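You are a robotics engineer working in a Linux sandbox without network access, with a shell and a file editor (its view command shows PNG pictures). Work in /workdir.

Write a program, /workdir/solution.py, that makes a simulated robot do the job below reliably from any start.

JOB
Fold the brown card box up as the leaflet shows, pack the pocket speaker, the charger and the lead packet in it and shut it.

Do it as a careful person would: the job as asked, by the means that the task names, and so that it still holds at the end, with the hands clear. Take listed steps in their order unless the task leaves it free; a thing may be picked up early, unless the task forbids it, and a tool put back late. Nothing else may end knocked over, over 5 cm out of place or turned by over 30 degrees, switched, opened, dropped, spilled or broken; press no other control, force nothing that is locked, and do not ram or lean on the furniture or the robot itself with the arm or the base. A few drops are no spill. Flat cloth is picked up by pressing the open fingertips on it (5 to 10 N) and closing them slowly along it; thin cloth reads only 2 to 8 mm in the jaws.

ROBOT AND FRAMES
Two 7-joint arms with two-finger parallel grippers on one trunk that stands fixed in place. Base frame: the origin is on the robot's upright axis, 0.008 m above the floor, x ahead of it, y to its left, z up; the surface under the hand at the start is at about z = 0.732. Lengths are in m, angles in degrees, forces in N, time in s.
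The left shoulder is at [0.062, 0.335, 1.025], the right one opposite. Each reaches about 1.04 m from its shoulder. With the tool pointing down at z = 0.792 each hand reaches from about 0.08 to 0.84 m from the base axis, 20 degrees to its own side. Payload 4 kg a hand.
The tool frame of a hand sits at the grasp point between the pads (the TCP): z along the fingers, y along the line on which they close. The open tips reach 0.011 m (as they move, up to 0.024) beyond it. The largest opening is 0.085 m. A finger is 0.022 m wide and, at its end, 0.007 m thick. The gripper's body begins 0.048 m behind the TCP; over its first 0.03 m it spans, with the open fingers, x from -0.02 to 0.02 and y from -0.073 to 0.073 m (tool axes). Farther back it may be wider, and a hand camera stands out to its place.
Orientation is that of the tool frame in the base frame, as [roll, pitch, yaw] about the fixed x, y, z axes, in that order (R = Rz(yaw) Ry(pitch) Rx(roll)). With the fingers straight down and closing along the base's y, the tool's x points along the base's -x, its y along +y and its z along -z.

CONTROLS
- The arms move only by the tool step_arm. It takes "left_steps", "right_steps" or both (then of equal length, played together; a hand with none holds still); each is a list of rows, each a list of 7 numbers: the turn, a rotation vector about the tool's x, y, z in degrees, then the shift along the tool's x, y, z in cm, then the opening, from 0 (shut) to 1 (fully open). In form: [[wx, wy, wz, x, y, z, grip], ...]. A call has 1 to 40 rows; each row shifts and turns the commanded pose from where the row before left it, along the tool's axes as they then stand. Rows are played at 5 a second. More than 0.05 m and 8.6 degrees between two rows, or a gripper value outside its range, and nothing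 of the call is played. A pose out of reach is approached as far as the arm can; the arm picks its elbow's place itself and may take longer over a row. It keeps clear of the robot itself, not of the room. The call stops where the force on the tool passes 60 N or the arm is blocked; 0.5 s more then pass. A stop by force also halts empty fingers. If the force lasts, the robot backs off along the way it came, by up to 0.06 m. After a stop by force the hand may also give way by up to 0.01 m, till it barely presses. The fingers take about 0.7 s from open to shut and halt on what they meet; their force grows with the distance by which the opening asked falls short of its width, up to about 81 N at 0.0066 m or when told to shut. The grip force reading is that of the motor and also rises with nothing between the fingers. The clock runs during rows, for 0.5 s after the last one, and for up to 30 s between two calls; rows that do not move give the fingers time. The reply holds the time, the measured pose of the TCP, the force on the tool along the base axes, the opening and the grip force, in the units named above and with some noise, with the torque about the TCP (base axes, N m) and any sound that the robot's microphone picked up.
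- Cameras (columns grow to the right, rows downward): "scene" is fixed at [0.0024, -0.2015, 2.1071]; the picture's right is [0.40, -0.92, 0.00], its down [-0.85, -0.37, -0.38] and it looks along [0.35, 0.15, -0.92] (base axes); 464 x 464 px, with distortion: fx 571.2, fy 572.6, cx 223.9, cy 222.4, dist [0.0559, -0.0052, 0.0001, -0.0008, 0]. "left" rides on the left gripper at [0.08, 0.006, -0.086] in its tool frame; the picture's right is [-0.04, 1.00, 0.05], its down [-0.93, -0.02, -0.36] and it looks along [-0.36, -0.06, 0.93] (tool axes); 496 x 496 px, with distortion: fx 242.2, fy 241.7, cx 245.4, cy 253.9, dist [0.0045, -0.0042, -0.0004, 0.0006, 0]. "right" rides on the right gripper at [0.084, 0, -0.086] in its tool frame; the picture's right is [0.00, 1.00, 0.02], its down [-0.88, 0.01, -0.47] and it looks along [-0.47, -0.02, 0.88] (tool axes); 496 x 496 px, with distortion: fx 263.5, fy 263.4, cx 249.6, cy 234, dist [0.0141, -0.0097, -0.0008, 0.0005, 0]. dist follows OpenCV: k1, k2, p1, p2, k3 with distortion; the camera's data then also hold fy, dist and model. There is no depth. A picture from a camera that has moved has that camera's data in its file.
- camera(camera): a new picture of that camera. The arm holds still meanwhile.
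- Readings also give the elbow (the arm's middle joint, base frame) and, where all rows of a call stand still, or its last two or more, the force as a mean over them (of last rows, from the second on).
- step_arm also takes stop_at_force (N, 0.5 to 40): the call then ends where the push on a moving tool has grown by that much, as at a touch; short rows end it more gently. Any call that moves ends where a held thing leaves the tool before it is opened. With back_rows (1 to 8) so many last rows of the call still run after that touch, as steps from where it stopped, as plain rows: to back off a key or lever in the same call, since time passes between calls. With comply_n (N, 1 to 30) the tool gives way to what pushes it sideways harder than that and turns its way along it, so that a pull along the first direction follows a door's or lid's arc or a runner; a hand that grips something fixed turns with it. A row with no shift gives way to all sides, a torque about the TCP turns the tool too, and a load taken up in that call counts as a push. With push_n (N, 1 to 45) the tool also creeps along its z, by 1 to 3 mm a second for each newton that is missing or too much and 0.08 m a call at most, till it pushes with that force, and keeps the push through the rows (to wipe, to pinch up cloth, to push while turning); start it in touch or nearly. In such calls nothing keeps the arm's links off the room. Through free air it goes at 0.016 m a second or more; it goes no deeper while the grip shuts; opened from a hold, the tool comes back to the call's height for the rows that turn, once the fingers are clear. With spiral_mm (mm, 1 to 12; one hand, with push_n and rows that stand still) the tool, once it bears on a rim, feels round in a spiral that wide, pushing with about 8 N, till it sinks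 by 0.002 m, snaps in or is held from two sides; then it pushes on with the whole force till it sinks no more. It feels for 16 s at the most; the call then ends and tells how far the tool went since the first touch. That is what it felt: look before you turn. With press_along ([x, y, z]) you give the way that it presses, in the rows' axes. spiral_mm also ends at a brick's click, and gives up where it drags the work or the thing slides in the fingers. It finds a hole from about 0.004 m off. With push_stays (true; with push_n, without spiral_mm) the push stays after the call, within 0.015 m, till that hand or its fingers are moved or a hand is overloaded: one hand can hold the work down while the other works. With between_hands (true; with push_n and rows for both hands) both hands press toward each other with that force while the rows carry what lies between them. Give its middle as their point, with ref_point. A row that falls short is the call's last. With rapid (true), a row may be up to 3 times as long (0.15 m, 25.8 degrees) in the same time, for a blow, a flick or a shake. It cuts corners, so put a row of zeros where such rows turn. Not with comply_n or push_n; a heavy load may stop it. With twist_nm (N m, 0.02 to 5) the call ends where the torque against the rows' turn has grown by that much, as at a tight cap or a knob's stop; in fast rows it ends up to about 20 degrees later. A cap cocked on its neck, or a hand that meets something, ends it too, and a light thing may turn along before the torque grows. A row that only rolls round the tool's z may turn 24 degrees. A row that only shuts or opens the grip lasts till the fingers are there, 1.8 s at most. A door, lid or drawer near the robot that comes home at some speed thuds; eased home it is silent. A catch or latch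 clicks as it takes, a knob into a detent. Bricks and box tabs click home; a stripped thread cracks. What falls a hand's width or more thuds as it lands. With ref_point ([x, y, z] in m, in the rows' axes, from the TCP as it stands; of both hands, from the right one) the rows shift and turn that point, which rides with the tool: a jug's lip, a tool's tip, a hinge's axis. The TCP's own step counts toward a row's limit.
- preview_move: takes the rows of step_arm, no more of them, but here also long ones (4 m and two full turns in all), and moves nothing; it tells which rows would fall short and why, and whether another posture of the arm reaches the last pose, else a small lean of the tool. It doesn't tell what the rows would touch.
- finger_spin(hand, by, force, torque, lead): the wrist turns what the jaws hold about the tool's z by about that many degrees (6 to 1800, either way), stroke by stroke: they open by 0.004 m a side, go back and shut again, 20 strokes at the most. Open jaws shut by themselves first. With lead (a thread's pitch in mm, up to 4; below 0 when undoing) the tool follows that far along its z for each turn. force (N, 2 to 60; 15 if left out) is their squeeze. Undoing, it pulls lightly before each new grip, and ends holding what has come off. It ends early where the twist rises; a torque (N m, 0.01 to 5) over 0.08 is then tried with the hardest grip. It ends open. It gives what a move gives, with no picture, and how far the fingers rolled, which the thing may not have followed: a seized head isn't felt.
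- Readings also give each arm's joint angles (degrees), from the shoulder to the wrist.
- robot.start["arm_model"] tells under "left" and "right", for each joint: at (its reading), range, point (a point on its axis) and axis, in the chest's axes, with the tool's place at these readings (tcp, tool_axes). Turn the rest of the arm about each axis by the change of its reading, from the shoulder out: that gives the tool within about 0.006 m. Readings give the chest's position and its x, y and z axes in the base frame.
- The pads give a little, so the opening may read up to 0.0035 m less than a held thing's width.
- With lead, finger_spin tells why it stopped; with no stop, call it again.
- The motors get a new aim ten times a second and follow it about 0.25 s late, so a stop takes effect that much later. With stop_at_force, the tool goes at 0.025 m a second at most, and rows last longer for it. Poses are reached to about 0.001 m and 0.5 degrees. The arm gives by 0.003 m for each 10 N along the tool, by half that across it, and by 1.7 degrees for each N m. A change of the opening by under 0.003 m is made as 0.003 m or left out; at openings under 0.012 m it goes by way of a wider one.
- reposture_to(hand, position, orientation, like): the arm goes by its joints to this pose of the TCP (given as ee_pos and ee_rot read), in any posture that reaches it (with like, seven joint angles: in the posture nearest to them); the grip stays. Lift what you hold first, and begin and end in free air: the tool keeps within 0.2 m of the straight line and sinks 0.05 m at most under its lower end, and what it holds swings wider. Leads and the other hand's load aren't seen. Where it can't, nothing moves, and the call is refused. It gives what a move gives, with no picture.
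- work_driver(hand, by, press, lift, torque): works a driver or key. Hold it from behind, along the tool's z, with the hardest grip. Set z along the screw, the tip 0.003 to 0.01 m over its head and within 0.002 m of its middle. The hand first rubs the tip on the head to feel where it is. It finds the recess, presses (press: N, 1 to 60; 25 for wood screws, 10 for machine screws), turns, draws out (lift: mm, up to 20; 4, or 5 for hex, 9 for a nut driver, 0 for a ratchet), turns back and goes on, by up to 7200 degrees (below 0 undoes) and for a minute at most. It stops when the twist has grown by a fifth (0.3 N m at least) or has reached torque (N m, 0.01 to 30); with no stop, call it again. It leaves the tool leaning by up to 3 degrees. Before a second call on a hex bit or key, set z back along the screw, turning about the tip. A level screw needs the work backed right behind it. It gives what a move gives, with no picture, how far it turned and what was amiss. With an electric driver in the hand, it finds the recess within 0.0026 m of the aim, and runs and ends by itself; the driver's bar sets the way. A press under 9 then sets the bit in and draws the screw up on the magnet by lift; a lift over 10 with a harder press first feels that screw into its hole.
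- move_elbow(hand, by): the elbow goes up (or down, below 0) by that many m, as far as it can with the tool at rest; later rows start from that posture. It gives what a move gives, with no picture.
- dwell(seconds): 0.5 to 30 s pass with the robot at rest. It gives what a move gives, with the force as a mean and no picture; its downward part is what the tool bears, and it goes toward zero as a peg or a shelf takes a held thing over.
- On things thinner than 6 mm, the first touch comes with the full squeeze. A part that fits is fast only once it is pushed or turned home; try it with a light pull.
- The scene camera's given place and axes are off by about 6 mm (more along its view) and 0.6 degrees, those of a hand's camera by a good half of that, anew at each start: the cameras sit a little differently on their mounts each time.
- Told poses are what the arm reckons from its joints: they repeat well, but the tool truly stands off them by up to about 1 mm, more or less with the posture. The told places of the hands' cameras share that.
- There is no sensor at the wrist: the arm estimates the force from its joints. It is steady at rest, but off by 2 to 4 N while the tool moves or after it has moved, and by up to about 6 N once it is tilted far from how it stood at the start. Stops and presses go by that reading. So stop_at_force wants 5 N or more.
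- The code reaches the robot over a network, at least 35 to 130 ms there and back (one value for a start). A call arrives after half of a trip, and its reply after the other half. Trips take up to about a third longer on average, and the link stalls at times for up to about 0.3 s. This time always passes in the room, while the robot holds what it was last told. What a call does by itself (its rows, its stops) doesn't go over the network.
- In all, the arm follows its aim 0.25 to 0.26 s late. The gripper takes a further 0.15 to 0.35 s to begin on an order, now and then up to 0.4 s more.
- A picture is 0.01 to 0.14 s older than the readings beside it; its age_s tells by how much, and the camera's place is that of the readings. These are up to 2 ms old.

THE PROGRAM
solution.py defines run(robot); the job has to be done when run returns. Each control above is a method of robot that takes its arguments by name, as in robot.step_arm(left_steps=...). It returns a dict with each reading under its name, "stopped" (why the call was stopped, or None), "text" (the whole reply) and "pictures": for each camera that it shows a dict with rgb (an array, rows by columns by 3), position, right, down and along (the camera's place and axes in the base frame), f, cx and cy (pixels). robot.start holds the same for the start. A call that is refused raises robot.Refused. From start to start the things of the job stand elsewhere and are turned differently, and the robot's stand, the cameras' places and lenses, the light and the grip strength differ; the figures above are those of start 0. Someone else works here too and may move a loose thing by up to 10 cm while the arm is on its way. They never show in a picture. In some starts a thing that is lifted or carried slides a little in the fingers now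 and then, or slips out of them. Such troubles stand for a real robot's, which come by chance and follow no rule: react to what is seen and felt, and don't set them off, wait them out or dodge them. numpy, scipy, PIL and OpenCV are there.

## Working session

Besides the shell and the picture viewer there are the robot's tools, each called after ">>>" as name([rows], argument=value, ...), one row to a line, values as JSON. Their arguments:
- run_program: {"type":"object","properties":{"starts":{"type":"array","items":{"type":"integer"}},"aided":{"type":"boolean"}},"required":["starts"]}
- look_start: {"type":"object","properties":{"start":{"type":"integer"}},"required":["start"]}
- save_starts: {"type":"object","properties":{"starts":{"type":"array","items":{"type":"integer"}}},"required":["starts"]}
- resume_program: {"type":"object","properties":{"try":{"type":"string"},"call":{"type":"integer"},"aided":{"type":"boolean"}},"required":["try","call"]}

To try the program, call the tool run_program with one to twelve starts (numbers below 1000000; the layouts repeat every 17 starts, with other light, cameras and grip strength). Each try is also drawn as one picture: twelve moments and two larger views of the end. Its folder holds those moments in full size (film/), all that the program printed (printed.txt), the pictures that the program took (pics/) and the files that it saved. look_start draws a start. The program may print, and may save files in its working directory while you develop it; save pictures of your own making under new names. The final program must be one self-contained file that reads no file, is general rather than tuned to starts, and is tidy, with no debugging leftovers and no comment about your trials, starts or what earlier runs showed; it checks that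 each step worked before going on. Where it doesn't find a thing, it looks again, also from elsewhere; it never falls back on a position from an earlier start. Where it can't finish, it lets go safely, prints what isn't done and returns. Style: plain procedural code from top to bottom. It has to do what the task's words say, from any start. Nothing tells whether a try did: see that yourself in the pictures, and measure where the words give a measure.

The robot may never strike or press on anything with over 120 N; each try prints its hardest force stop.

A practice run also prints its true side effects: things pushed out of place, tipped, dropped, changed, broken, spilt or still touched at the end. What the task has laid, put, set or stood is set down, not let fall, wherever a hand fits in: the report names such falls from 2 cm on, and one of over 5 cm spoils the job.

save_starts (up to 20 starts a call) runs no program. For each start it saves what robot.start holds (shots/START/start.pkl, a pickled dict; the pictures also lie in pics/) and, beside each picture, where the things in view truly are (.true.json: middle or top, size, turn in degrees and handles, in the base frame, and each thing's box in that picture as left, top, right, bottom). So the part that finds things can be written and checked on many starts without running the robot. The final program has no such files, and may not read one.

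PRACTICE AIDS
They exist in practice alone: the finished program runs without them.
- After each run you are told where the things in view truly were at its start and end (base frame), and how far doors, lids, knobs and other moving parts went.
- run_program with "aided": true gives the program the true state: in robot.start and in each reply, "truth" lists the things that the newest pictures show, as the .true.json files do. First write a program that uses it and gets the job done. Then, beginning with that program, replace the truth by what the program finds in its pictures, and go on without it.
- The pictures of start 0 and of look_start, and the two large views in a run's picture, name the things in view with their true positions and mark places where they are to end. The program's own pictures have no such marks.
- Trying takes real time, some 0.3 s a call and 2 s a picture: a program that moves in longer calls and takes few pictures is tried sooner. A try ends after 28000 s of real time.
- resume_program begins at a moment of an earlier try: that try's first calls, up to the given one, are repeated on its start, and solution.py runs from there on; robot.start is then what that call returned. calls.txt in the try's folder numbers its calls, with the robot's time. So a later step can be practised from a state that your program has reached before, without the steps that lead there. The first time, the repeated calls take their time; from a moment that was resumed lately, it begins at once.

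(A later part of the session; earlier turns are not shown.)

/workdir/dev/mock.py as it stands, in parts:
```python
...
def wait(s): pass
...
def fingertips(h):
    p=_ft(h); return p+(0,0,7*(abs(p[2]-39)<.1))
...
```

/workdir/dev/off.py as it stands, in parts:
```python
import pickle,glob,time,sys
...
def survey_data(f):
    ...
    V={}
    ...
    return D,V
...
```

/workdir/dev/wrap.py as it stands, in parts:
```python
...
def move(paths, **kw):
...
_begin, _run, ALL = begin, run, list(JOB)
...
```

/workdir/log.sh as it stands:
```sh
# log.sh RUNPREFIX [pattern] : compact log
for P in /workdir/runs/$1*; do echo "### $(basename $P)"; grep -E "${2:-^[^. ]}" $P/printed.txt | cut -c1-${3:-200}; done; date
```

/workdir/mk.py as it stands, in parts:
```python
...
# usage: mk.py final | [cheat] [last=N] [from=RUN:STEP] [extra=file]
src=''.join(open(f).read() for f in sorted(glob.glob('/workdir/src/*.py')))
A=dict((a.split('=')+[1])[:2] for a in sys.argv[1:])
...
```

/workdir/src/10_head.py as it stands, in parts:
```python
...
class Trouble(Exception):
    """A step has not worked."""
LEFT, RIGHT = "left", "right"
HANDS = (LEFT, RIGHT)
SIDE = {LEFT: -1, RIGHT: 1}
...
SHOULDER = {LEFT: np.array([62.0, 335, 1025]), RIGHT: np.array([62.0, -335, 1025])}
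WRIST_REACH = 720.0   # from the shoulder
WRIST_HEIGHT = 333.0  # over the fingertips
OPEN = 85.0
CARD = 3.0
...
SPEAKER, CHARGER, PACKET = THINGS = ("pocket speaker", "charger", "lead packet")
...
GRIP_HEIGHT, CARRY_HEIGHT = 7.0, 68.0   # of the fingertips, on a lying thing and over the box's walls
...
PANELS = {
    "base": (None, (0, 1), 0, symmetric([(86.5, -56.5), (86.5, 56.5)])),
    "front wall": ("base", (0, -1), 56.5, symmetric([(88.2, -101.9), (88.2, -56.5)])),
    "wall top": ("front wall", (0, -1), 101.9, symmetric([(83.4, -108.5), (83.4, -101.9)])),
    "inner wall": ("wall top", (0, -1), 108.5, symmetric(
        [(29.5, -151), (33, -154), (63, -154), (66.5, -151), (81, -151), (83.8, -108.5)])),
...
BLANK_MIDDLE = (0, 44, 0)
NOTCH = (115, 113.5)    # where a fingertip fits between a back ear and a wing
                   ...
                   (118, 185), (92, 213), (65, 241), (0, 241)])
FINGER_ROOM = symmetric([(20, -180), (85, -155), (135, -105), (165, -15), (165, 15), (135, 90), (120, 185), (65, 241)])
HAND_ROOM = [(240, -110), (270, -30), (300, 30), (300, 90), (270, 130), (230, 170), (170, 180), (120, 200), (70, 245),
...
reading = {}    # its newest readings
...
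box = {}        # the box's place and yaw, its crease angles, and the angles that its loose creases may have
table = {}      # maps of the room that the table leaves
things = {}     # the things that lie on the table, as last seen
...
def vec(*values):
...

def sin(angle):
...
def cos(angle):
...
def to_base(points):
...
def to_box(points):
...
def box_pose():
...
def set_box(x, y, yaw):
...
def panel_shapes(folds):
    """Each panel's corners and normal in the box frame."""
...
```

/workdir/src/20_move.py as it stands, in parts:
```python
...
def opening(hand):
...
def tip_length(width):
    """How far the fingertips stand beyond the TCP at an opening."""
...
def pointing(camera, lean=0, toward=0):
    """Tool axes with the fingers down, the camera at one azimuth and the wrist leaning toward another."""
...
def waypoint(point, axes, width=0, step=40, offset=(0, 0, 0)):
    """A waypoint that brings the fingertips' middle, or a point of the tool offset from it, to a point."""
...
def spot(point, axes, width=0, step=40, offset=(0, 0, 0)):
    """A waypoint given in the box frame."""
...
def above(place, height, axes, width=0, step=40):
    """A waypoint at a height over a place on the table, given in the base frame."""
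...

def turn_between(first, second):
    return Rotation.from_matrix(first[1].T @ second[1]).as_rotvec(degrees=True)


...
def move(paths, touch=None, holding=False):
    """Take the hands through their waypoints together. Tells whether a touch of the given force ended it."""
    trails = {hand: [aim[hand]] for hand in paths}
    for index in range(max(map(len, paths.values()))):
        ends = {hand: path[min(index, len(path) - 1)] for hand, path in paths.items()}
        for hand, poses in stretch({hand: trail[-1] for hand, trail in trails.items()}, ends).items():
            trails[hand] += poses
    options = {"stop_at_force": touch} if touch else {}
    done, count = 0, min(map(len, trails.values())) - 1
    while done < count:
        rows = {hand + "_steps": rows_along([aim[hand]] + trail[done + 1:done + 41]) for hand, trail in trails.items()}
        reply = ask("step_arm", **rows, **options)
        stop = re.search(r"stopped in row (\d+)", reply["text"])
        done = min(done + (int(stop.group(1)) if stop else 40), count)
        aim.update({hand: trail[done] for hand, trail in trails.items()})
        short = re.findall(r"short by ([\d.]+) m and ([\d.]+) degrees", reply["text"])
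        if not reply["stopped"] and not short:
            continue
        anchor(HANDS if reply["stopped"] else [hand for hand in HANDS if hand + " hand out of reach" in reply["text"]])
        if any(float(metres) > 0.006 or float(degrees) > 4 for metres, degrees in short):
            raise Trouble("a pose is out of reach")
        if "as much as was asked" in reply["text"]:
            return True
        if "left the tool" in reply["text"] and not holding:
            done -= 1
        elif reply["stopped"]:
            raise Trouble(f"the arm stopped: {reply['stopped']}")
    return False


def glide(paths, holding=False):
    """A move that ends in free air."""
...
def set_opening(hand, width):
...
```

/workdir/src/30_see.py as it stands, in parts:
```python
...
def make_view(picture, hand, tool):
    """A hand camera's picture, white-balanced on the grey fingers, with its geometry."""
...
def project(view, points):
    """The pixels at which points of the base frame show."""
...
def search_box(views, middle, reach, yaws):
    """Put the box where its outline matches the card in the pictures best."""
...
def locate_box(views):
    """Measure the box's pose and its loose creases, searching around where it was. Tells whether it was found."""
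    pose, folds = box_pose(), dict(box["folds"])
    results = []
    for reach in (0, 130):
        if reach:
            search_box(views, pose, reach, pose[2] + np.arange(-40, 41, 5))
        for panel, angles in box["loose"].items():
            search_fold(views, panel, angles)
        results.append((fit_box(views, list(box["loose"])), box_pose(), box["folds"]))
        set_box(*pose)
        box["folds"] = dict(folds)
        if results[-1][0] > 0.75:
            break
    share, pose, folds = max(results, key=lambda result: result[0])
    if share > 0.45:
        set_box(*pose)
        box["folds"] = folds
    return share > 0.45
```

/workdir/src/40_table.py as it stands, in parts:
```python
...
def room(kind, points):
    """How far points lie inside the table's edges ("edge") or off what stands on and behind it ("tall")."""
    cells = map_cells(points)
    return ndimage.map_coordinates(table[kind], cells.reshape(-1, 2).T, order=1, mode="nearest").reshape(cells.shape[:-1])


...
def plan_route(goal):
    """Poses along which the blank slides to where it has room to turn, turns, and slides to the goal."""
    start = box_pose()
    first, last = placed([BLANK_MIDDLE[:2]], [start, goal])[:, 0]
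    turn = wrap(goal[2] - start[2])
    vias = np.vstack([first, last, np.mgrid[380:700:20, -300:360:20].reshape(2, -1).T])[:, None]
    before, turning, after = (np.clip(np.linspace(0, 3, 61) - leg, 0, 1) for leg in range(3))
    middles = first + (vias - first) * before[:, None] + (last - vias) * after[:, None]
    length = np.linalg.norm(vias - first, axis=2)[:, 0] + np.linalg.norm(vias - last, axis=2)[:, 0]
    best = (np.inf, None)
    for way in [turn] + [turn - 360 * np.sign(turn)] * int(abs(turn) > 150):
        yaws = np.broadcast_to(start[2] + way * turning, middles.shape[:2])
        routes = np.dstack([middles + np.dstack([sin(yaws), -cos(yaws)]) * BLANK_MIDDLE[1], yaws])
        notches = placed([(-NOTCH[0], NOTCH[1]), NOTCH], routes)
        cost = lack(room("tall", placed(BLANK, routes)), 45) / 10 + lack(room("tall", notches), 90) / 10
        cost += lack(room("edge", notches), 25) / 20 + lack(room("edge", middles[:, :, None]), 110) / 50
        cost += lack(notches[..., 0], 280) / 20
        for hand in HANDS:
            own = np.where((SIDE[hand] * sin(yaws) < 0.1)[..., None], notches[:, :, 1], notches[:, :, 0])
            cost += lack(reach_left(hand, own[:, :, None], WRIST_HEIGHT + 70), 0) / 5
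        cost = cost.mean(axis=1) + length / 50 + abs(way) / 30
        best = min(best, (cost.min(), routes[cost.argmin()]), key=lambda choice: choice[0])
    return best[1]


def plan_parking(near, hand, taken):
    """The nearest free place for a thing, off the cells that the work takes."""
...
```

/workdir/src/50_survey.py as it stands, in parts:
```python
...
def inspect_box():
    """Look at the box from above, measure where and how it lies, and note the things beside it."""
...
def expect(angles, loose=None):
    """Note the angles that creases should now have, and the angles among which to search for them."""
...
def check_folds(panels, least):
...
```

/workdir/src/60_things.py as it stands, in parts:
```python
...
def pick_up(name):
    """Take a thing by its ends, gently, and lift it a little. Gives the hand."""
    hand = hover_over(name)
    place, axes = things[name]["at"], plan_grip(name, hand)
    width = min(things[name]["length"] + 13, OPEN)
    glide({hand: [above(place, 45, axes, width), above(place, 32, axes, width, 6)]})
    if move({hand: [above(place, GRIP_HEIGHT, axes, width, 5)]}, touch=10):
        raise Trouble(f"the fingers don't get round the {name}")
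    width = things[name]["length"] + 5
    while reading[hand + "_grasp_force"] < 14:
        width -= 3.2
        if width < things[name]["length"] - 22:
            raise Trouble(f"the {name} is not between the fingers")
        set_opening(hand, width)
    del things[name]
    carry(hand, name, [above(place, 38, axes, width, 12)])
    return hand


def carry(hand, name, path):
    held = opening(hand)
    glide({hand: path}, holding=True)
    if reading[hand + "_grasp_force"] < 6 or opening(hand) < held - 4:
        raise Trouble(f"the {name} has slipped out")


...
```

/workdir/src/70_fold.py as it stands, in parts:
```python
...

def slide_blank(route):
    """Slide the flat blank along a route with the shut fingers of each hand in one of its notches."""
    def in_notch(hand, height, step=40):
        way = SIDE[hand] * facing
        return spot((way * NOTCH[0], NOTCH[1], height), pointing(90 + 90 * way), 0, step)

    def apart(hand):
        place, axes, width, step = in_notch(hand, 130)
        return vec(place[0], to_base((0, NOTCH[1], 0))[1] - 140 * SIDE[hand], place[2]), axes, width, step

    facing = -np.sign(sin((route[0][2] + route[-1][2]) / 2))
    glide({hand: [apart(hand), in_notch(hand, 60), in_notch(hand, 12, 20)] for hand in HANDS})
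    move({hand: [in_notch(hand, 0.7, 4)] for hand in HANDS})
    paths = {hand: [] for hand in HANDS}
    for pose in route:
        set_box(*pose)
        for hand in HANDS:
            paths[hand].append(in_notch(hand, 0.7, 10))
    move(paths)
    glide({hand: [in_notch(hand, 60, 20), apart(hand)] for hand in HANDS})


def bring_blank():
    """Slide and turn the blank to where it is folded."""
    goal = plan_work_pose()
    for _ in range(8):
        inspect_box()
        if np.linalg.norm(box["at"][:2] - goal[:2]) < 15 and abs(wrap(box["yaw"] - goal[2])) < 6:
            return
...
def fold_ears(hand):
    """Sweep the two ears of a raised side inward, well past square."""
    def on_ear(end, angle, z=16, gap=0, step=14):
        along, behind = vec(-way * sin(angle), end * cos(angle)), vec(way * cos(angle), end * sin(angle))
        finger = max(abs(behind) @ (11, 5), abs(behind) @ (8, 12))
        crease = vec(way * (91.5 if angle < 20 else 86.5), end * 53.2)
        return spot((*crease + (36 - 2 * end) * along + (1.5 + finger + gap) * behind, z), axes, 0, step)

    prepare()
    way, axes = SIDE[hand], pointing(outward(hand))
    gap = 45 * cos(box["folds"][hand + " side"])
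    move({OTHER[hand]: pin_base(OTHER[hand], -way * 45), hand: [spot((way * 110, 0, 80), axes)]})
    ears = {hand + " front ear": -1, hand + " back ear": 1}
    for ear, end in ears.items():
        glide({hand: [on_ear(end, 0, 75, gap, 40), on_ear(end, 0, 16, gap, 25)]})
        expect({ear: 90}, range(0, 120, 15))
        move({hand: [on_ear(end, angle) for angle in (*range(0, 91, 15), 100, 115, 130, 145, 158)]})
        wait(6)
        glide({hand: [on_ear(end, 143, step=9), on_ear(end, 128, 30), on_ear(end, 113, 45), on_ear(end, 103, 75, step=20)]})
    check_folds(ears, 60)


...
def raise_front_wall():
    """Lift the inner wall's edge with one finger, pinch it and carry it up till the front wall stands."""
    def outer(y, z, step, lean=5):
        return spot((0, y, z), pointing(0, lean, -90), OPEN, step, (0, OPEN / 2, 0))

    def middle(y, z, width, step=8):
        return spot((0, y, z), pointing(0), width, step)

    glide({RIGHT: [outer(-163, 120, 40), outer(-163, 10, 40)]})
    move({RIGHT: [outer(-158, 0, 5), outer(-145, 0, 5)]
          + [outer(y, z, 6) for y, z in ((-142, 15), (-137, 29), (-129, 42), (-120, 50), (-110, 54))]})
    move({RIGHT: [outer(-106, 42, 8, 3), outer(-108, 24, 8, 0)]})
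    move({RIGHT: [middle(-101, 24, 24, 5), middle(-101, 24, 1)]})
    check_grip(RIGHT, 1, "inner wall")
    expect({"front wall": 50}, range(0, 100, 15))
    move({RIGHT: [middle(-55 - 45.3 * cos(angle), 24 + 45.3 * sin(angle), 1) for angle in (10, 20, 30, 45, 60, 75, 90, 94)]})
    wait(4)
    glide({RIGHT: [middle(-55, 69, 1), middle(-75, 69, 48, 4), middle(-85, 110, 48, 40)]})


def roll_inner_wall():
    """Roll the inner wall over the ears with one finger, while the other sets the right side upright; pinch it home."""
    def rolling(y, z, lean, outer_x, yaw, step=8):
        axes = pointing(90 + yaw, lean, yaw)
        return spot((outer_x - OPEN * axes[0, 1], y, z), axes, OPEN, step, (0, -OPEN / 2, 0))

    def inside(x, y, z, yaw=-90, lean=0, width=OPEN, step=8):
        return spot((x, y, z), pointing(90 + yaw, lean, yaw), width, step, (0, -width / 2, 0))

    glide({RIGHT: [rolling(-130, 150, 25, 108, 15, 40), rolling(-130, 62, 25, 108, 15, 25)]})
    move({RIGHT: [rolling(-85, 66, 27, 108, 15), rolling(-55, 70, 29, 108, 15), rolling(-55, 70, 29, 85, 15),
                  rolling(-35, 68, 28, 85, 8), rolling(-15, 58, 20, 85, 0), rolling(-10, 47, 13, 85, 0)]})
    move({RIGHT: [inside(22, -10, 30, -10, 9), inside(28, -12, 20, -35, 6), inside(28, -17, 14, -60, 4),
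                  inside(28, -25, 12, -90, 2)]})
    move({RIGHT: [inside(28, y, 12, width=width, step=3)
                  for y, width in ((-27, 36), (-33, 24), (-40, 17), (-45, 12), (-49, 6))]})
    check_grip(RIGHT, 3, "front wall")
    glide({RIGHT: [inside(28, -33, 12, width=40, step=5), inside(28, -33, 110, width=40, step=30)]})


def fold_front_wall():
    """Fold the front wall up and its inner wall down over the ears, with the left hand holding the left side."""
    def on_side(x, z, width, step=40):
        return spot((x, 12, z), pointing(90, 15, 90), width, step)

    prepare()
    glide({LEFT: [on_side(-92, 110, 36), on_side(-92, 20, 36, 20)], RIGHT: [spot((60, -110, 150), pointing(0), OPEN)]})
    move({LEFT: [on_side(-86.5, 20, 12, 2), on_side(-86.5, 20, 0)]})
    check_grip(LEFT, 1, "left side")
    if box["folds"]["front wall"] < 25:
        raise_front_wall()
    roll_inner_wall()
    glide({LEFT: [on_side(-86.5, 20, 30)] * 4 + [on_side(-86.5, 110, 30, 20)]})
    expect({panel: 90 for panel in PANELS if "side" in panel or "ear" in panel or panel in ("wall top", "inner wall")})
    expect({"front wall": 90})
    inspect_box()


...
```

```bash
cd /workdir && for s in 5 1; do grep -E "slide_blank|feel_table" runs/040_start$s/printed.txt | sed 's/ w[0-9.]*\/[0-9]*//g; s/|.*//; s/slide_blank//' | head -$((s==5?24:12)); done; grep -E "^\. (15[4-9]|16[0-4]) " runs/040_start1/printed.txt | sed 's/|.*//' ; grep -E "set_opening|slipped|left the tool" runs/040_start5/printed.txt runs/040_start1/printed.txt | grep -o " w[0-9./]*\|left the" | tr -d '\n'
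```

```text
. 13 32 feel_table:765 L[74 -3 35] e[-0 -0 0] F[-2 1 1] R[-75 24 35] e[1 -0 -0] F[-1 1 0] 
. 14 36 feel_table:766 L[74 -3 -4] e[0 0 0] F[-1 3 1] R[-74 23 -3] e[0 0 0] F[-1 -0 -1] 
. 15 37 feel_table:769 L[74 -3 3] e[-0 -0 -6] F[4 5 12] R[-74 23 3] e[0 1 -6] F[-3 2 11] 
. 16 39 feel_table:771 L[74 -3 59] e[0 -0 1] F[-0 1 1] R[-74 24 60] e[0 -0 0] F[-1 1 -2] 
. 54 96 :966 L[115 114 11] e[0 -0 1] F[-1 2 -0] R[-115 114 12] e[0 -1 -0] F[1 -1 -0] 
. 55 98 :967 L[115 113 0] e[-0 0 1] F[1 0 3] R[-115 114 1] e[-0 -0 -0] F[2 -0 -1] 
. 57 107 :973 L[116 113 3] e[-1 0 -2] F[2 -5 9] R[-114 113 4] e[-1 1 -3] F[3 3 3] 
. 58 110 :974 L[103 -36 130] e[-1 0 0] F[0 1 2] R[-101 263 131] e[-1 -0 -1] F[-2 0 0] 
. 102 180 :966 L[115 112 12] e[0 1 0] F[-1 0 -0] R[-115 114 10] e[0 -0 2] F[-0 1 1] 
. 103 182 :967 L[114 114 1] e[1 -0 -1] F[2 0 3] R[-116 114 1] e[1 -0 0] F[0 -1 0] 
. 104 191 :973 L[113 116 3] e[2 -2 -2] F[2 -1 6] R[-117 115 3] e[2 -1 -3] F[2 4 6] 
. 105 193 :974 L[104 -32 130] e[2 -1 -0] F[1 1 0] R[-107 261 129] e[1 -0 1] F[-1 -0 -1] 
. 109 208 :966 L[115 114 11] e[-0 -1 1] F[0 0 1] R[-115 113 10] e[0 0 2] F[-0 0 2] 
. 110 209 :967 L[115 113 0] e[0 0 1] F[-1 0 4] R[-115 114 1] e[0 -0 0] F[-0 0 1] 
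. 111 218 :973 L[114 113 0] e[1 0 1] F[1 -2 3] R[-116 113 1] e[1 0 0] F[-1 3 2] 
. 112 220 :974 L[102 -35 130] e[1 -0 -0] F[-1 1 2] R[-104 263 129] e[1 0 1] F[-1 -1 0] 
. 116 236 :966 L[-116 113 12] e[1 1 -0] F[0 1 1] R[115 113 10] e[-0 0 2] F[-1 1 0] 
. 117 238 :967 L[-115 113 1] e[-0 0 -0] F[2 1 2] R[115 113 1] e[-0 0 0] F[-1 1 2] 
. 120 256 :973 L[-119 117 3] e[4 -3 -2] F[-0 4 6] R[115 115 1] e[-0 -2 0] F[1 3 2] 
. 121 258 :974 L[-141 114 130] e[1 -1 0] F[1 1 1] R[140 114 129] e[0 -1 1] F[0 -2 -3] 
. 125 272 :966 L[-116 114 12] e[1 -0 0] F[0 -0 0] R[116 114 11] e[-0 -0 1] F[-1 -1 -0] 
. 126 273 :967 L[-115 113 0] e[0 1 1] F[1 -0 1] R[116 114 1] e[-1 -1 -0] F[-0 0 0] 
. 128 287 :973 L[-116 114 3] e[1 -1 -2] F[-3 3 5] R[115 114 3] e[0 0 -2] F[-1 3 1] 
. 129 289 :974 L[-140 113 129] e[-0 0 1] F[1 -0 1] R[140 112 130] e[-0 1 -0] F[1 -1 -0] 
. 13 32 feel_table:765 L[-71 32 35] e[-0 0 0] F[-3 -1 1] R[72 -12 34] e[-0 0 1] F[0 1 0] 
. 14 34 feel_table:766 L[-72 32 12] e[0 0 0] F[-1 -2 2] R[72 -12 12] e[0 0 0] F[1 1 3] 
. 15 35 feel_table:769 L[-71 32 3] e[-0 -0 -6] F[-4 -4 13] R[72 -12 3] e[-0 0 -6] F[1 -3 13] 
. 16 36 feel_table:771 L[-72 32 59] e[-0 -0 1] F[-1 -2 -1] R[72 -12 60] e[-0 -0 0] F[-1 -1 0] 
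. 56 92 :966 L[-115 113 12] e[0 1 -0] F[-3 -1 -0] R[116 113 13] e[-0 0 -0] F[-1 -0 3] 
. 57 93 :967 L[-115 113 1] e[-0 0 -0] F[-1 -4 3] R[116 114 1] e[-1 -0 0] F[-1 -1 1] 
. 59 107 :973 L[-116 114 1] e[1 -0 -1] F[-4 -5 1] R[115 115 3] e[0 -1 -2] F[-2 0 6] 
. 60 108 :974 L[-141 113 131] e[1 0 -1] F[-1 -0 -1] R[141 113 131] e[-1 0 -1] F[-1 -0 0] 
. 64 120 :966 L[-116 114 13] e[0 -0 -1] F[-2 -2 2] R[115 114 10] e[-0 -0 2] F[-3 0 1] 
. 65 121 :967 L[-115 114 1] e[-0 -0 -0] F[-4 0 2] R[115 114 -0] e[0 -0 1] F[-1 -1 4] 
. 67 135 :973 L[-116 114 2] e[1 -0 -1] F[-0 -4 3] R[114 114 0] e[1 -0 1] F[1 -0 1] 
. 68 136 :974 L[-141 114 131] e[1 -1 -1] F[-2 -3 -2] R[140 113 129] e[0 0 1] F[-0 -0 1] 
. 154 314 fold_front_wall:1107 L[-92 12 20] e[0 0 0] F[-2 -4 2] w35.8/0 R[60 -110 150] e[-0 0 0] F[-1 1 3] w85.0/0 
. 155 316 fold_front_wall:1108 L[-87 12 21] e[0 0 -1] F[-1 -3 2] w2.9/72 
. 157 318 raise_front_wall:1069 R[-1 -121 13] e[1 0 0] F[-1 -0 1] w85.0/0 
. 158 323 raise_front_wall:1070 R[-0 -71 58] e[0 3 -1] F[-0 -4 2] w85.0/1 
. 159 325 raise_front_wall:1072 R[-1 -73 44] e[1 7 -20] F[10 -16 37] w85.0/1 
. 160 327 raise_front_wall:1073 R[-2 -118 34] e[2 16 -10] F[7 -27 25] w0.6/69 
. 162 332 let_go:317 L[-93 41 84] e[-0 0 -1] F[-1 -2 -1] w22.7/0 R[-2 -115 95] e[0 0 -0] F[-1 1 1] w0.0/68 
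. 163 334 raise_hands:306 L[-94 41 190] e[0 0 -1] F[0 -2 -0] w22.7/0 R[-2 -115 191] e[0 -0 -1] F[-2 -1 1] w0.0/68 
. 164 337 inspect_box:796 L[-109 41 190] e[-0 -0 0] F[-1 -1 2] w85.0/0 R[109 19 192] e[1 -0 -2] F[-2 -1 2] w85.0/0 
 w47.2/0 w46.0/14 w60.5/0 w57.2/0 w54.9/2 w54.9/26left theleft the w60.5/0 w57.2/0 w55.3/2 w55.3/26 w62.0/0 w58.0/0 w56.8/11 w56.0/33 w56.0/0 w52.8/0 w50.9/19 w64.6/0 w63.4/5 w61.4/17left theleft the w64.3/0 w62.1/4 w61.1/19 w56.0/0 w53.1/0 w51.2/5 w51.2/33 w56.0/0 w52.8/0 w50.9/19 w46.4/0 w45.4/21 w45.4/20 w46.1/0 w45.4/18 w64.6/0 w62.1/5 w61.1/19 w64.0/0 w62.1/4 w60.5/16 w63.4/0 w61.1/4 w60.2/19
```

```bash
cd /workdir
cat > tmp/x1.py <<'E'
def drag_test():
    for depth, turn, shift in ((2, 12, (-15, 0)), (6, -12, (15, 0)), (3.5, 0, (0, 25)), (12, 0, (0, -25))):
        inspect_box()
        c = to_base(BLANK_MIDDLE); pts = {h: to_box(c + vec(0, -80 * SIDE[h], 0))[:2] for h in HANDS}; az = {h: -90 * SIDE[h] - box["yaw"] for h in HANDS}
        q = lambda z, step=40: {h: [spot((*pts[h], z), pointing(az[h]), 0, step)] for h in HANDS}
        glide(q(14)); move(q(3 - depth, 4))
        p = box_pose(); set_box(p[0] + shift[0], p[1] + shift[1], p[2] + turn)
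        move(q(3 - depth, 3)); glide(q(30))
    inspect_box()
ALL[1:] = [("t", drag_test)]
E
python3 mk.py cheat extra=tmp/x1.py
```

```text
(no output)
```

>>> run_program(starts=[5,10,14], aided=true)

```text
start 5: the program ran to its end; ended at 86 s after 52 calls; force stops 0; side effects: none; picture: runs/041_start5/film.png
truly, at the start (base frame, m): brown card box middle [0.541, -0.096, 0.735], turned 100.0 degrees; pocket speaker middle [0.643, 0.076, 0.743], turned 144.0 degrees; brown card box inside top [0.54, -0.096, 0.736], turned 100.0 degrees; charger middle [0.464, 0.148, 0.743], turned -159.0 degrees; lead packet middle [0.326, -0.302, 0.743], turned -171.0 degrees; brown card box left back ear middle [0.483, -0.217, 0.735], turned to 0.0 degrees (shut 90.0, open 0.0); brown card box left lid wing middle [0.405, -0.219, 0.735], turned to 0.0 degrees (shut 90.0, open 0.0); brown card box right side middle [0.522, 0.012, 0.735], turned to 0.0 degrees (shut 90.0, open 0.0); brown card box left side middle [0.56, -0.203, 0.735], turned to 0.0 degrees (shut 90.0, open 0.0); brown card box right front ear middle [0.603, 0.026, 0.735], turned to -0.0 degrees (shut 90.0, open 0.0); brown card box right back ear middle [0.445, -0.002, 0.735], turned to 0.0 degrees (shut 90.0, open 0.0); leaflet middle [0.539, -0.53, 0.866], turned -86.0 degrees; brown card box back wall middle [0.463, -0.109, 0.735], turned to -0.0 degrees (shut 90.0, open 0.0); brown card box lid middle [0.39, -0.122, 0.735], turned to -0.0 degrees (shut 90.0, open 0.0); brown card box left front ear middle [0.641, -0.189, 0.735], turned to -0.0 degrees (shut 90.0, open 0.0); brown card box lid flap middle [0.322, -0.134, 0.735], turned to 0.0 degrees (shut 90.0, open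 0.0)
truly, at the end (base frame, m): brown card box middle [0.545, -0.105, 0.735], turned 99.0 degrees; pocket speaker middle [0.643, 0.076, 0.743], turned 144.0 degrees; brown card box inside top [0.543, -0.105, 0.737], turned 99.0 degrees; charger middle [0.464, 0.148, 0.743], turned -159.0 degrees; lead packet middle [0.326, -0.302, 0.743], turned -171.0 degrees; brown card box left back ear middle [0.485, -0.225, 0.735], turned to 0.0 degrees (shut 90.0, open 0.0); brown card box right side middle [0.527, 0.003, 0.735], turned to 0.2 degrees (shut 90.0, open 0.0); brown card box left side middle [0.563, -0.213, 0.735], turned to -0.0 degrees (shut 90.0, open 0.0); brown card box right back ear middle [0.45, -0.01, 0.735], turned to 0.1 degrees (shut 90.0, open 0.0); brown card box right front ear middle [0.608, 0.016, 0.735], turned to 0.0 degrees (shut 90.0, open 0.0); brown card box left lid wing middle [0.407, -0.227, 0.735], turned to 0.0 degrees (shut 90.0, open 0.0); brown card box back wall middle [0.467, -0.118, 0.735], turned to -0.0 degrees (shut 90.0, open 0.0); brown card box front wall middle [0.623, -0.092, 0.735], turned to 0.2 degrees (shut 90.0, open 0.0); brown card box left front ear middle [0.644, -0.199, 0.735], turned to 0.1 degrees (shut 90.0, open 0.0); brown card box right lid wing middle [0.375, -0.034, 0.735], turned to 0.0 degrees (shut 90.0, open 0.0); brown card box wall top middle [0.649, -0.088, 0.735], turned to -0.0 degrees (shut 90.0, open 0.0)
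truly, parts that move: brown card box left back ear turns from 90 (shut) to 0 (open) degrees: 0 at the start, 0 to 0 on the way, 0 at the end; brown card box left lid wing turns from 90 (shut) to 0 (open) degrees: 0 at the start, 0 to 0 on the way, 0 at the end; brown card box right side turns from 90 (shut) to 0 (open) degrees: 0 at the start, 0 to 0.2 on the way, 0.2 at the end; brown card box left side turns from 90 (shut) to 0 (open) degrees: 0 at the start, 0 to 0 on the way, -0 at the end; brown card box right front ear turns from 90 (shut) to 0 (open) degrees: -0 at the start, -0 to -0 on the way, 0 at the end; brown card box right back ear turns from 90 (shut) to 0 (open) degrees: 0 at the start, 0 to 0.1 on the way, 0.1 at the end; brown card box back wall turns from 90 (shut) to 0 (open) degrees: -0 at the start, -0 to -0 on the way, -0 at the end; brown card box lid turns from 90 (shut) to 0 (open) degrees: -0 at the start, -0 to -0 on the way, 0 at the end

start 10: the program ran to its end; ended at 86 s after 52 calls; force stops 0; side effects: none; picture: runs/041_start10/film.png
truly, at the start (base frame, m): brown card box middle [0.487, 0.029, 0.744], turned 1.0 degrees; pocket speaker middle [0.512, 0.335, 0.752], turned -23.0 degrees; brown card box inside top [0.487, 0.031, 0.745], turned 1.0 degrees; charger middle [0.645, 0.251, 0.752], turned -104.0 degrees; lead packet middle [0.448, -0.256, 0.751], turned 144.0 degrees; brown card box inner wall middle [0.489, -0.102, 0.744], turned to 0.0 degrees (shut 90.0, open 0.0); brown card box wall top middle [0.489, -0.076, 0.744], turned to -0.0 degrees (shut 90.0, open 0.0); brown card box lid flap middle [0.483, 0.252, 0.744], turned to 0.0 degrees (shut 90.0, open 0.0); brown card box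 left front ear middle [0.379, -0.055, 0.744], turned to -0.0 degrees (shut 90.0, open 0.0); brown card box front wall middle [0.488, -0.05, 0.744], turned to -0.0 degrees (shut 90.0, open 0.0); brown card box lid middle [0.485, 0.182, 0.744], turned to -0.0 degrees (shut 90.0, open 0.0); brown card box right lid wing middle [0.583, 0.186, 0.744], turned to 0.0 degrees (shut 90.0, open 0.0); brown card box left side middle [0.378, 0.027, 0.744], turned to 0.0 degrees (shut 90.0, open 0.0); brown card box right front ear middle [0.597, -0.051, 0.744], turned to -0.0 degrees (shut 90.0, open 0.0); leaflet middle [0.662, -0.358, 0.875], turned -96.0 degrees; brown card box left lid wing middle [0.386, 0.183, 0.744], turned to 0.0 degrees (shut 90.0, open 0.0)
truly, at the end (base frame, m): brown card box middle [0.488, 0.025, 0.744], turned 0.0 degrees; pocket speaker middle [0.512, 0.335, 0.752], turned -23.0 degrees; brown card box inside top [0.488, 0.027, 0.745], turned 0.0 degrees; charger middle [0.645, 0.251, 0.752], turned -104.0 degrees; lead packet middle [0.448, -0.256, 0.751], turned 144.0 degrees; brown card box wall top middle [0.489, -0.08, 0.744], turned to 0.0 degrees (shut 90.0, open 0.0); brown card box front wall middle [0.489, -0.054, 0.744], turned to 0.0 degrees (shut 90.0, open 0.0); brown card box lid middle [0.487, 0.178, 0.744], turned to 0.1 degrees (shut 90.0, open 0.0); brown card box inner wall middle [0.489, -0.106, 0.744], turned to -0.0 degrees (shut 90.0, open 0.0); brown card box back wall middle [0.487, 0.104, 0.744], turned to -0.1 degrees (shut 90.0, open 0.0); brown card box lid flap middle [0.486, 0.248, 0.744], turned to 0.0 degrees (shut 90.0, open 0.0); brown card box right lid wing middle [0.585, 0.182, 0.744], turned to 0.2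 degrees (shut 90.0, open 0.0); brown card box left lid wing middle [0.389, 0.18, 0.744], turned to 0.2 degrees (shut 90.0, open 0.0); brown card box right front ear middle [0.598, -0.056, 0.744], turned to 0.0 degrees (shut 90.0, open 0.0); brown card box left front ear middle [0.38, -0.058, 0.744], turned to 0.0 degrees (shut 90.0, open 0.0); brown card box right back ear middle [0.596, 0.105, 0.744], turned to 0.0 degrees (shut 90.0, open 0.0)
truly, parts that move: brown card box inner wall turns from 90 (shut) to 0 (open) degrees: 0 at the start, 0 to 0 on the way, -0 at the end; brown card box wall top turns from 90 (shut) to 0 (open) degrees: -0 at the start, -0 to -0 on the way, 0 at the end; brown card box lid flap turns from 90 (shut) to 0 (open) degrees: 0 at the start, 0 to 0 on the way, 0 at the end; brown card box left front ear turns from 90 (shut) to 0 (open) degrees: -0 at the start, -0 to -0 on the way, 0 at the end; brown card box front wall turns from 90 (shut) to 0 (open) degrees: -0 at the start, -0 to -0 on the way, 0 at the end; brown card box lid turns from 90 (shut) to 0 (open) degrees: -0 at the start, -0 to 0.1 on the way, 0.1 at the end; brown card box right lid wing turns from 90 (shut) to 0 (open) degrees: 0 at the start, 0 to 0.2 on the way, 0.2 at the end; brown card box left side turns from 90 (shut) to 0 (open) degrees: 0 at the start, 0 to 0 on the way, 0 at the end

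start 14: the program ran to its end; ended at 84 s after 52 calls; force stops 0; side effects: none; picture: runs/041_start14/film.png
truly, at the start (base frame, m): brown card box middle [0.548, -0.146, 0.742], turned -83.0 degrees; pocket speaker middle [0.374, 0.043, 0.75], turned 81.0 degrees; brown card box inside top [0.55, -0.145, 0.743], turned -83.0 degrees; charger middle [0.539, 0.088, 0.75], turned 34.0 degrees; lead packet middle [0.424, -0.332, 0.749], turned 0.0 degrees; brown card box right front ear middle [0.479, -0.263, 0.742], turned to -0.0 degrees (shut 90.0, open 0.0); brown card box right side middle [0.561, -0.254, 0.742], turned to 0.0 degrees (shut 90.0, open 0.0); brown card box left front ear middle [0.454, -0.047, 0.742], turned to -0.0 degrees (shut 90.0, open 0.0); brown card box front wall middle [0.469, -0.155, 0.742], turned to -0.0 degrees (shut 90.0, open 0.0); brown card box wall top middle [0.443, -0.158, 0.742], turned to -0.0 degrees (shut 90.0, open 0.0); brown card box inner wall middle [0.418, -0.161, 0.742], turned to 0.0 degrees (shut 90.0, open 0.0); brown card box left side middle [0.535, -0.037, 0.742], turned to 0.0 degrees (shut 90.0, open 0.0); brown card box right back ear middle [0.639, -0.245, 0.742], turned to 0.0 degrees (shut 90.0, open 0.0); brown card box left back ear middle [0.613, -0.028, 0.742], turned to 0.0 degrees (shut 90.0, open 0.0); brown card box back wall middle [0.627, -0.136, 0.742], turned to -0.0 degrees (shut 90.0, open 0.0); leaflet middle [0.589, -0.573, 0.873], turned -106.0 degrees
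truly, at the end (base frame, m): brown card box middle [0.549, -0.146, 0.742], turned -84.0 degrees; pocket speaker middle [0.374, 0.043, 0.75], turned 81.0 degrees; brown card box inside top [0.551, -0.146, 0.743], turned -84.0 degrees; charger middle [0.539, 0.088, 0.75], turned 34.0 degrees; lead packet middle [0.424, -0.332, 0.749], turned 0.0 degrees; brown card box right side middle [0.561, -0.255, 0.742], turned to -0.0 degrees (shut 90.0, open 0.0); brown card box left side middle [0.538, -0.037, 0.742], turned to 0.0 degrees (shut 90.0, open 0.0); brown card box left back ear middle [0.616, -0.029, 0.742], turned to 0.0 degrees (shut 90.0, open 0.0); brown card box right back ear middle [0.639, -0.246, 0.742], turned to 0.1 degrees (shut 90.0, open 0.0); brown card box back wall middle [0.628, -0.138, 0.742], turned to -0.0 degrees (shut 90.0, open 0.0); brown card box right front ear middle [0.48, -0.263, 0.742], turned to 0.0 degrees (shut 90.0, open 0.0); brown card box left lid wing middle [0.694, -0.032, 0.742], turned to 0.0 degrees (shut 90.0, open 0.0); brown card box left front ear middle [0.457, -0.046, 0.742], turned to 0.0 degrees (shut 90.0, open 0.0); brown card box lid middle [0.702, -0.13, 0.742], turned to 0.0 degrees (shut 90.0, open 0.0); brown card box right lid wing middle [0.715, -0.227, 0.742], turned to 0.0 degrees (shut 90.0, open 0.0); brown card box front wall middle [0.471, -0.154, 0.742], turned to 0.0 degrees (shut 90.0, open 0.0)
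truly, parts that move: brown card box right front ear turns from 90 (shut) to 0 (open) degrees: -0 at the start, -0 to -0 on the way, 0 at the end; brown card box right side turns from 90 (shut) to 0 (open) degrees: 0 at the start, 0 to 0 on the way, -0 at the end; brown card box left front ear turns from 90 (shut) to 0 (open) degrees: -0 at the start, -0 to -0 on the way, 0 at the end; brown card box front wall turns from 90 (shut) to 0 (open) degrees: -0 at the start, -0 to -0 on the way, 0 at the end; brown card box wall top turns from 90 (shut) to 0 (open) degrees: -0 at the start, -0 to -0 on the way, -0 at the end; brown card box inner wall turns from 90 (shut) to 0 (open) degrees: 0 at the start, 0 to 0 on the way, 0 at the end; brown card box left side turns from 90 (shut) to 0 (open) degrees: 0 at the start, 0 to 0 on the way, 0 at the end; brown card box right back ear turns from 90 (shut) to 0 (open) degrees: 0 at the start, 0 to 0.1 on the way, 0.1 at the end
```

```bash
cd /workdir && bash log.sh 041 '^(LOC|>>|[a-z]|St|Tr)' 170; grep drag_test runs/041_start5/printed.txt | sed 's/ w[0-9.]*\/[0-9]*//g; s/|.*//' | awk 'NR%4==0'
```

```text
### 041_start10
LOC 20 [0.98] 489 30 1 err[-1.6 -1.0 -0.1 0.3] t0  0.1s
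LOC 28 [0.99] 488 30 1 err[-1.4 -0.8 -0.1 0.2] t0  0.2s
LOC 36 [0.99] 490 30 1 err[-1.8 -1.1 -0.1 0.5] t0  0.2s
LOC 44 [0.99] 490 30 0 err[-1.6 -1.4 -0.1 0.5] t0  0.2s
LOC 52 [0.99] 490 26 0 err[-1.8 -1.0 -0.1 -0.3] t0  0.2s
### 041_start14
LOC 20 [0.98] 547 -145 276 err[0.9 0.7 0.7 0.5] t0  0.1s
LOC 28 [0.98] 547 -145 277 err[0.6 0.7 0.7 0.5] t0  0.2s
LOC 36 [0.98] 549 -145 276 err[0.1 0.5 0.7 0.1] t0  0.2s
LOC 44 [0.98] 549 -144 276 err[0.5 0.0 0.7 0.1] t0  0.2s
LOC 52 [0.99] 549 -146 276 err[0.5 -0.3 0.7 0.1] t0  0.2s
### 041_start5
LOC 20 [0.98] 541 -98 100 err[1.6 0.0 0.1 0.0] t0  0.1s
LOC 28 [0.97] 541 -98 100 err[1.6 -0.2 0.1 -0.2] t0  0.2s
LOC 36 [0.98] 542 -97 100 err[1.9 -0.3 0.1 0.4] t0  0.2s
LOC 44 [0.98] 542 -96 100 err[2.2 -0.2 0.1 0.4] t0  0.2s
LOC 52 [0.96] 545 -107 99 err[1.6 -0.5 0.1 -0.3] t0  0.2s
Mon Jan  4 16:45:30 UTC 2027
. 23 50 drag_test:1416 L[78 29 3] e[1 1 -2] F[0 -3 4] R[-77 57 3] e[-1 0 -2] F[5 1 3] 
. 31 61 drag_test:1416 L[75 32 3] e[4 -2 -6] F[-3 7 10] R[-82 56 3] e[3 2 -6] F[-7 -1 11] 
. 39 71 drag_test:1416 L[75 31 3] e[4 -0 -3] F[-4 2 6] R[-82 57 3] e[3 1 -4] F[-5 1 7] 
. 47 82 drag_test:1416 L[91 25 3] e[-11 6 -12] F[22 1 24] R[-68 52 3] e[-11 5 -12] F[14 -1 22] 
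```

```bash
cd /workdir && cat > ed.py <<'E'
import glob
def sub(old,new,count=1):
    hits=[f for f in sorted(glob.glob('/workdir/src/*.py')) if old in open(f).read()]
    assert len(hits)==1,(hits,old)
    s=open(hits[0]).read(); assert count==0 or s.count(old)==count,(s.count(old),old)
    open(hits[0],'w').write(s.replace(old,new))
def fn(name,new):
    import re
    hits=[f for f in sorted(glob.glob('/workdir/src/*.py')) if f'\ndef {name}(' in open(f).read()]
    assert len(hits)==1,(hits,name)
    s=open(hits[0]).read(); a=s.index(f'\ndef {name}(')+1; m=re.search(r'\n\n\n',s[a:]); b=a+m.end() if m else len(s)
    open(hits[0],'w').write(s[:a]+(new.strip('\n')+('\n\n\n' if m else '\n') if new else '')+s[b:])
E
python3 - <<'E'
from ed import *
sub('''def turn_between(''','''def within_reach(hand, pose):
    """A waypoint, leaned about its fingertips toward the shoulder as far as the wrist needs to get there."""
    place, axes, width, step = pose
    tips = place + axes[:, 2] * tip_length(width)
    pivot = np.cross(SHOULDER[hand] - tips, axes[:, 2])
    degree = Rotation.from_rotvec(pivot / np.linalg.norm(pivot), degrees=True).as_matrix()
    for _ in range(40):
        if np.linalg.norm(tips - axes[:, 2] * WRIST_HEIGHT - SHOULDER[hand]) > WRIST_REACH:
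            axes = degree @ axes
    return waypoint(tips, axes, width, step)


def turn_between(''')
sub("ends = {hand: path[min(index, len(path) - 1)] for","ends = {hand: within_reach(hand, path[min(index, len(path) - 1)]) for")
fn('set_opening','')
fn('slide_blank','''
def slide_blank(route):
    """Slide the flat blank along a route with the shut fingers of each hand in one of its notches."""
    def in_notch(hand, height, step=40):
        way = SIDE[hand] * facing
        point = (way * NOTCH[0], NOTCH[1])
        if room("edge", to_base((*point, 0))) < 15:
            height = max(height, 0.7)
        return spot((*point, height), pointing(90 + 90 * way), 0, step)

    def apart(hand):
        place, axes, width, step = in_notch(hand, 100)
        return vec(place[0], to_base((0, NOTCH[1], 0))[1] - 140 * SIDE[hand], place[2]), axes, width, step

    facing = -np.sign(sin((route[0][2] + route[-1][2]) / 2))
    glide({hand: [apart(hand), in_notch(hand, 60), in_notch(hand, 12, 20)] for hand in HANDS})
    move({hand: [in_notch(hand, -1.5, 4)] for hand in HANDS})
    for leg in np.array_split(route, len(route) // 12 + 1):
        if max(fingertips(hand)[2] for hand in HANDS) > CARD - 0.8:
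            break
        paths = {hand: [] for hand in HANDS}
        for pose in leg:
            set_box(*pose)
            for hand in HANDS:
                paths[hand].append(in_notch(hand, -1.5, 8))
        move(paths)
    glide({hand: [in_notch(hand, 60, 20), apart(hand)] for hand in HANDS})
''')
sub('''    return best[1]


def plan_parking''','''    return best[1][np.append(True, np.abs(np.diff(best[1], axis=0)).max(axis=1) > 0.01)]


def plan_parking''')
sub('''    width = things[name]["length"] + 5
    while reading[hand + "_grasp_force"] < 14:
        width -= 3.2
        if width < things[name]["length"] - 22:
            raise Trouble(f"the {name} is not between the fingers")
        set_opening(hand, width)
''','''    width = things[name]["length"] + 6
    while reading[hand + "_grasp_force"] < SQUEEZE[name]:
        width -= 1.3
        if width < things[name]["length"] - 15:
            raise Trouble(f"the {name} is not between the fingers")
        # The jaws make no change under 3 mm, so each small step goes by way of a wider opening.
        move({hand: [above(place, GRIP_HEIGHT, axes, wider) for wider in (min(width + 4.6, OPEN),) * 2 + (width,) * 3]})
''')
sub('''< 6 or opening(hand) < held - 4''','''< SQUEEZE[name] / 3 or opening(hand) < held - 4''')
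sub('SLOTS = ','SQUEEZE = {SPEAKER: 16, CHARGER: 16, PACKET: 5}   # the least grip force in N; the packet is a light carton\nSLOTS = ')
sub('''    gap = 45 * cos(box["folds"][hand + " side"])
''','''    gap = 45 * cos(box["folds"][hand + " side"] - 20) + 4
''')
sub('''    move({RIGHT: [outer(-158, 0, 5), outer(-145, 0, 5)]
          + [outer(y, z, 6) for y, z in ((-142, 15), (-137, 29), (-129, 42), (-120, 50), (-110, 54))]})
    move({RIGHT: [outer(-106, 42, 8, 3), outer(-108, 24, 8, 0)]})
''','''    expect({"wall top": 20}, range(0, 100, 15))
    move({RIGHT: [outer(-160, 0, 5), outer(-145, 0, 5)]
          + [outer(y, z, 6) for y, z in ((-142, 15), (-137, 29), (-129, 41), (-123, 45))]})
    wait(1.5)
    move({RIGHT: [outer(-166, 45, 8), outer(-166, 2, 12), outer(-144, 2, 8)]})
    move({RIGHT: [outer(-135, 15, 6), outer(-125, 24, 6), outer(-113, 30, 6, 3), outer(-108, 24, 6, 0)]})
''')
sub('''    glide({RIGHT: [rolling(-130, 150, 25, 108, 15, 40), rolling(-130, 62, 25, 108, 15, 25)]})
    move({RIGHT: [rolling(-85, 66, 27, 108, 15), rolling(-55, 70, 29, 108, 15), rolling(-55, 70, 29, 85, 15),''','''    wide = 99 + 45 * cos(box["folds"]["right side"])
    glide({RIGHT: [rolling(-130, 150, 25, wide, 15, 40), rolling(-130, 62, 25, wide, 15, 25)]})
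    move({RIGHT: [rolling(-85, 66, 27, wide, 15), rolling(-55, 70, 29, wide, 15), rolling(-55, 70, 29, 85, 15),''')
sub('''    expect({panel: 90 for panel in PANELS if "side" in panel or "ear" in panel or panel in ("wall top", "inner wall")})
    expect({"front wall": 90})
    inspect_box()
''','''    walls = dict.fromkeys(("front wall", "left side", "right side"), 90)
    expect({"wall top": 80, "inner wall": 100, **{panel: 90 for panel in PANELS if "ear" in panel}})
    expect(walls, range(30, 100, 15))
    check_folds(walls, 80)
    expect(walls)
''')
sub('''    for reach in (0, 130):
        if reach:
            search_box(views, pose, reach, pose[2] + np.arange(-40, 41, 5))''','''    for reach, turn in ((0, 0), (130, 40), (250, 180)):
        if reach:
            search_box(views, pose, reach, pose[2] + np.arange(-turn, turn + 1, 5))''')
sub("(135, -105), (165, -15), (165, 15), (135, 90)","(142, -105), (165, -15), (165, 15), (142, 100)")
sub('''    return ndimage.map_coordinates(table[kind], cells.reshape(-1, 2).T, order=1, mode="nearest").reshape(cells.shape[:-1])''','''    values = ndimage.map_coordinates(table[kind], cells.reshape(-1, 2).T, order=1, mode="nearest")
    return values.reshape(cells.shape[:-1])''')
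E
cat >> dev/off.py <<'E'
import copy
def load(run):
    d=glob.glob(f'/workdir/runs/{run}')[0]; D=pickle.load(open(d+'/dev.pkl','rb'))
    fs=[f for f in sorted(glob.glob(d+'/pics/*.png'),key=lambda f:int(f.split('/')[-1].split('_')[0])) if '/000_' not in f]
    for p,f in zip(D['pics'][::-1],fs[::-1]): p['file']=f
    table.update(D['table']); return D
def restore(p):
    for k in ('eyes','box','things','aim'): globals()[k].clear(); globals()[k].update(copy.deepcopy(p['state'][k]))
def view_of(p): return make_view(dict(p,rgb=cv2.imread(p['file'])[...,::-1]),p['hand'],p['tool'])
def draw(v,size=400,gain=1.3):
    im=(v['rgb']*gain).clip(0,255).astype(np.uint8)
    for c,_ in panel_shapes(box['folds']).values(): cv2.polylines(im,[np.round(project(v,to_base(c))*16).astype(np.int32)],True,(255,0,255),1,cv2.LINE_AA,4)
    return cv2.resize(im,(size,size),interpolation=cv2.INTER_AREA)
def show(ims,cols=4):
    ims=ims+[ims[0]*0]*(-len(ims)%cols); cv2.imwrite('/workdir/tmp/b.png',np.vstack([np.hstack(ims[k:k+cols]) for k in range(0,len(ims),cols)])[...,::-1])
E
cat > tmp/t8.py <<'E'
exec(open('dev/off.py').read())
D=load('040_start1'); ims=[]
for c in (207,208,325,326):
    p=[p for p in D['pics'] if p['call']==c][0]; restore(p); v=view_of(p); ims.append(np.vstack([draw(v),cv2.resize(np.dstack([(v['card']+1)*120]*3).astype(np.uint8),(400,400))]))
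show(ims)
E
python3 tmp/t8.py; python3 mk.py cheat
```

```text
(no output)
```

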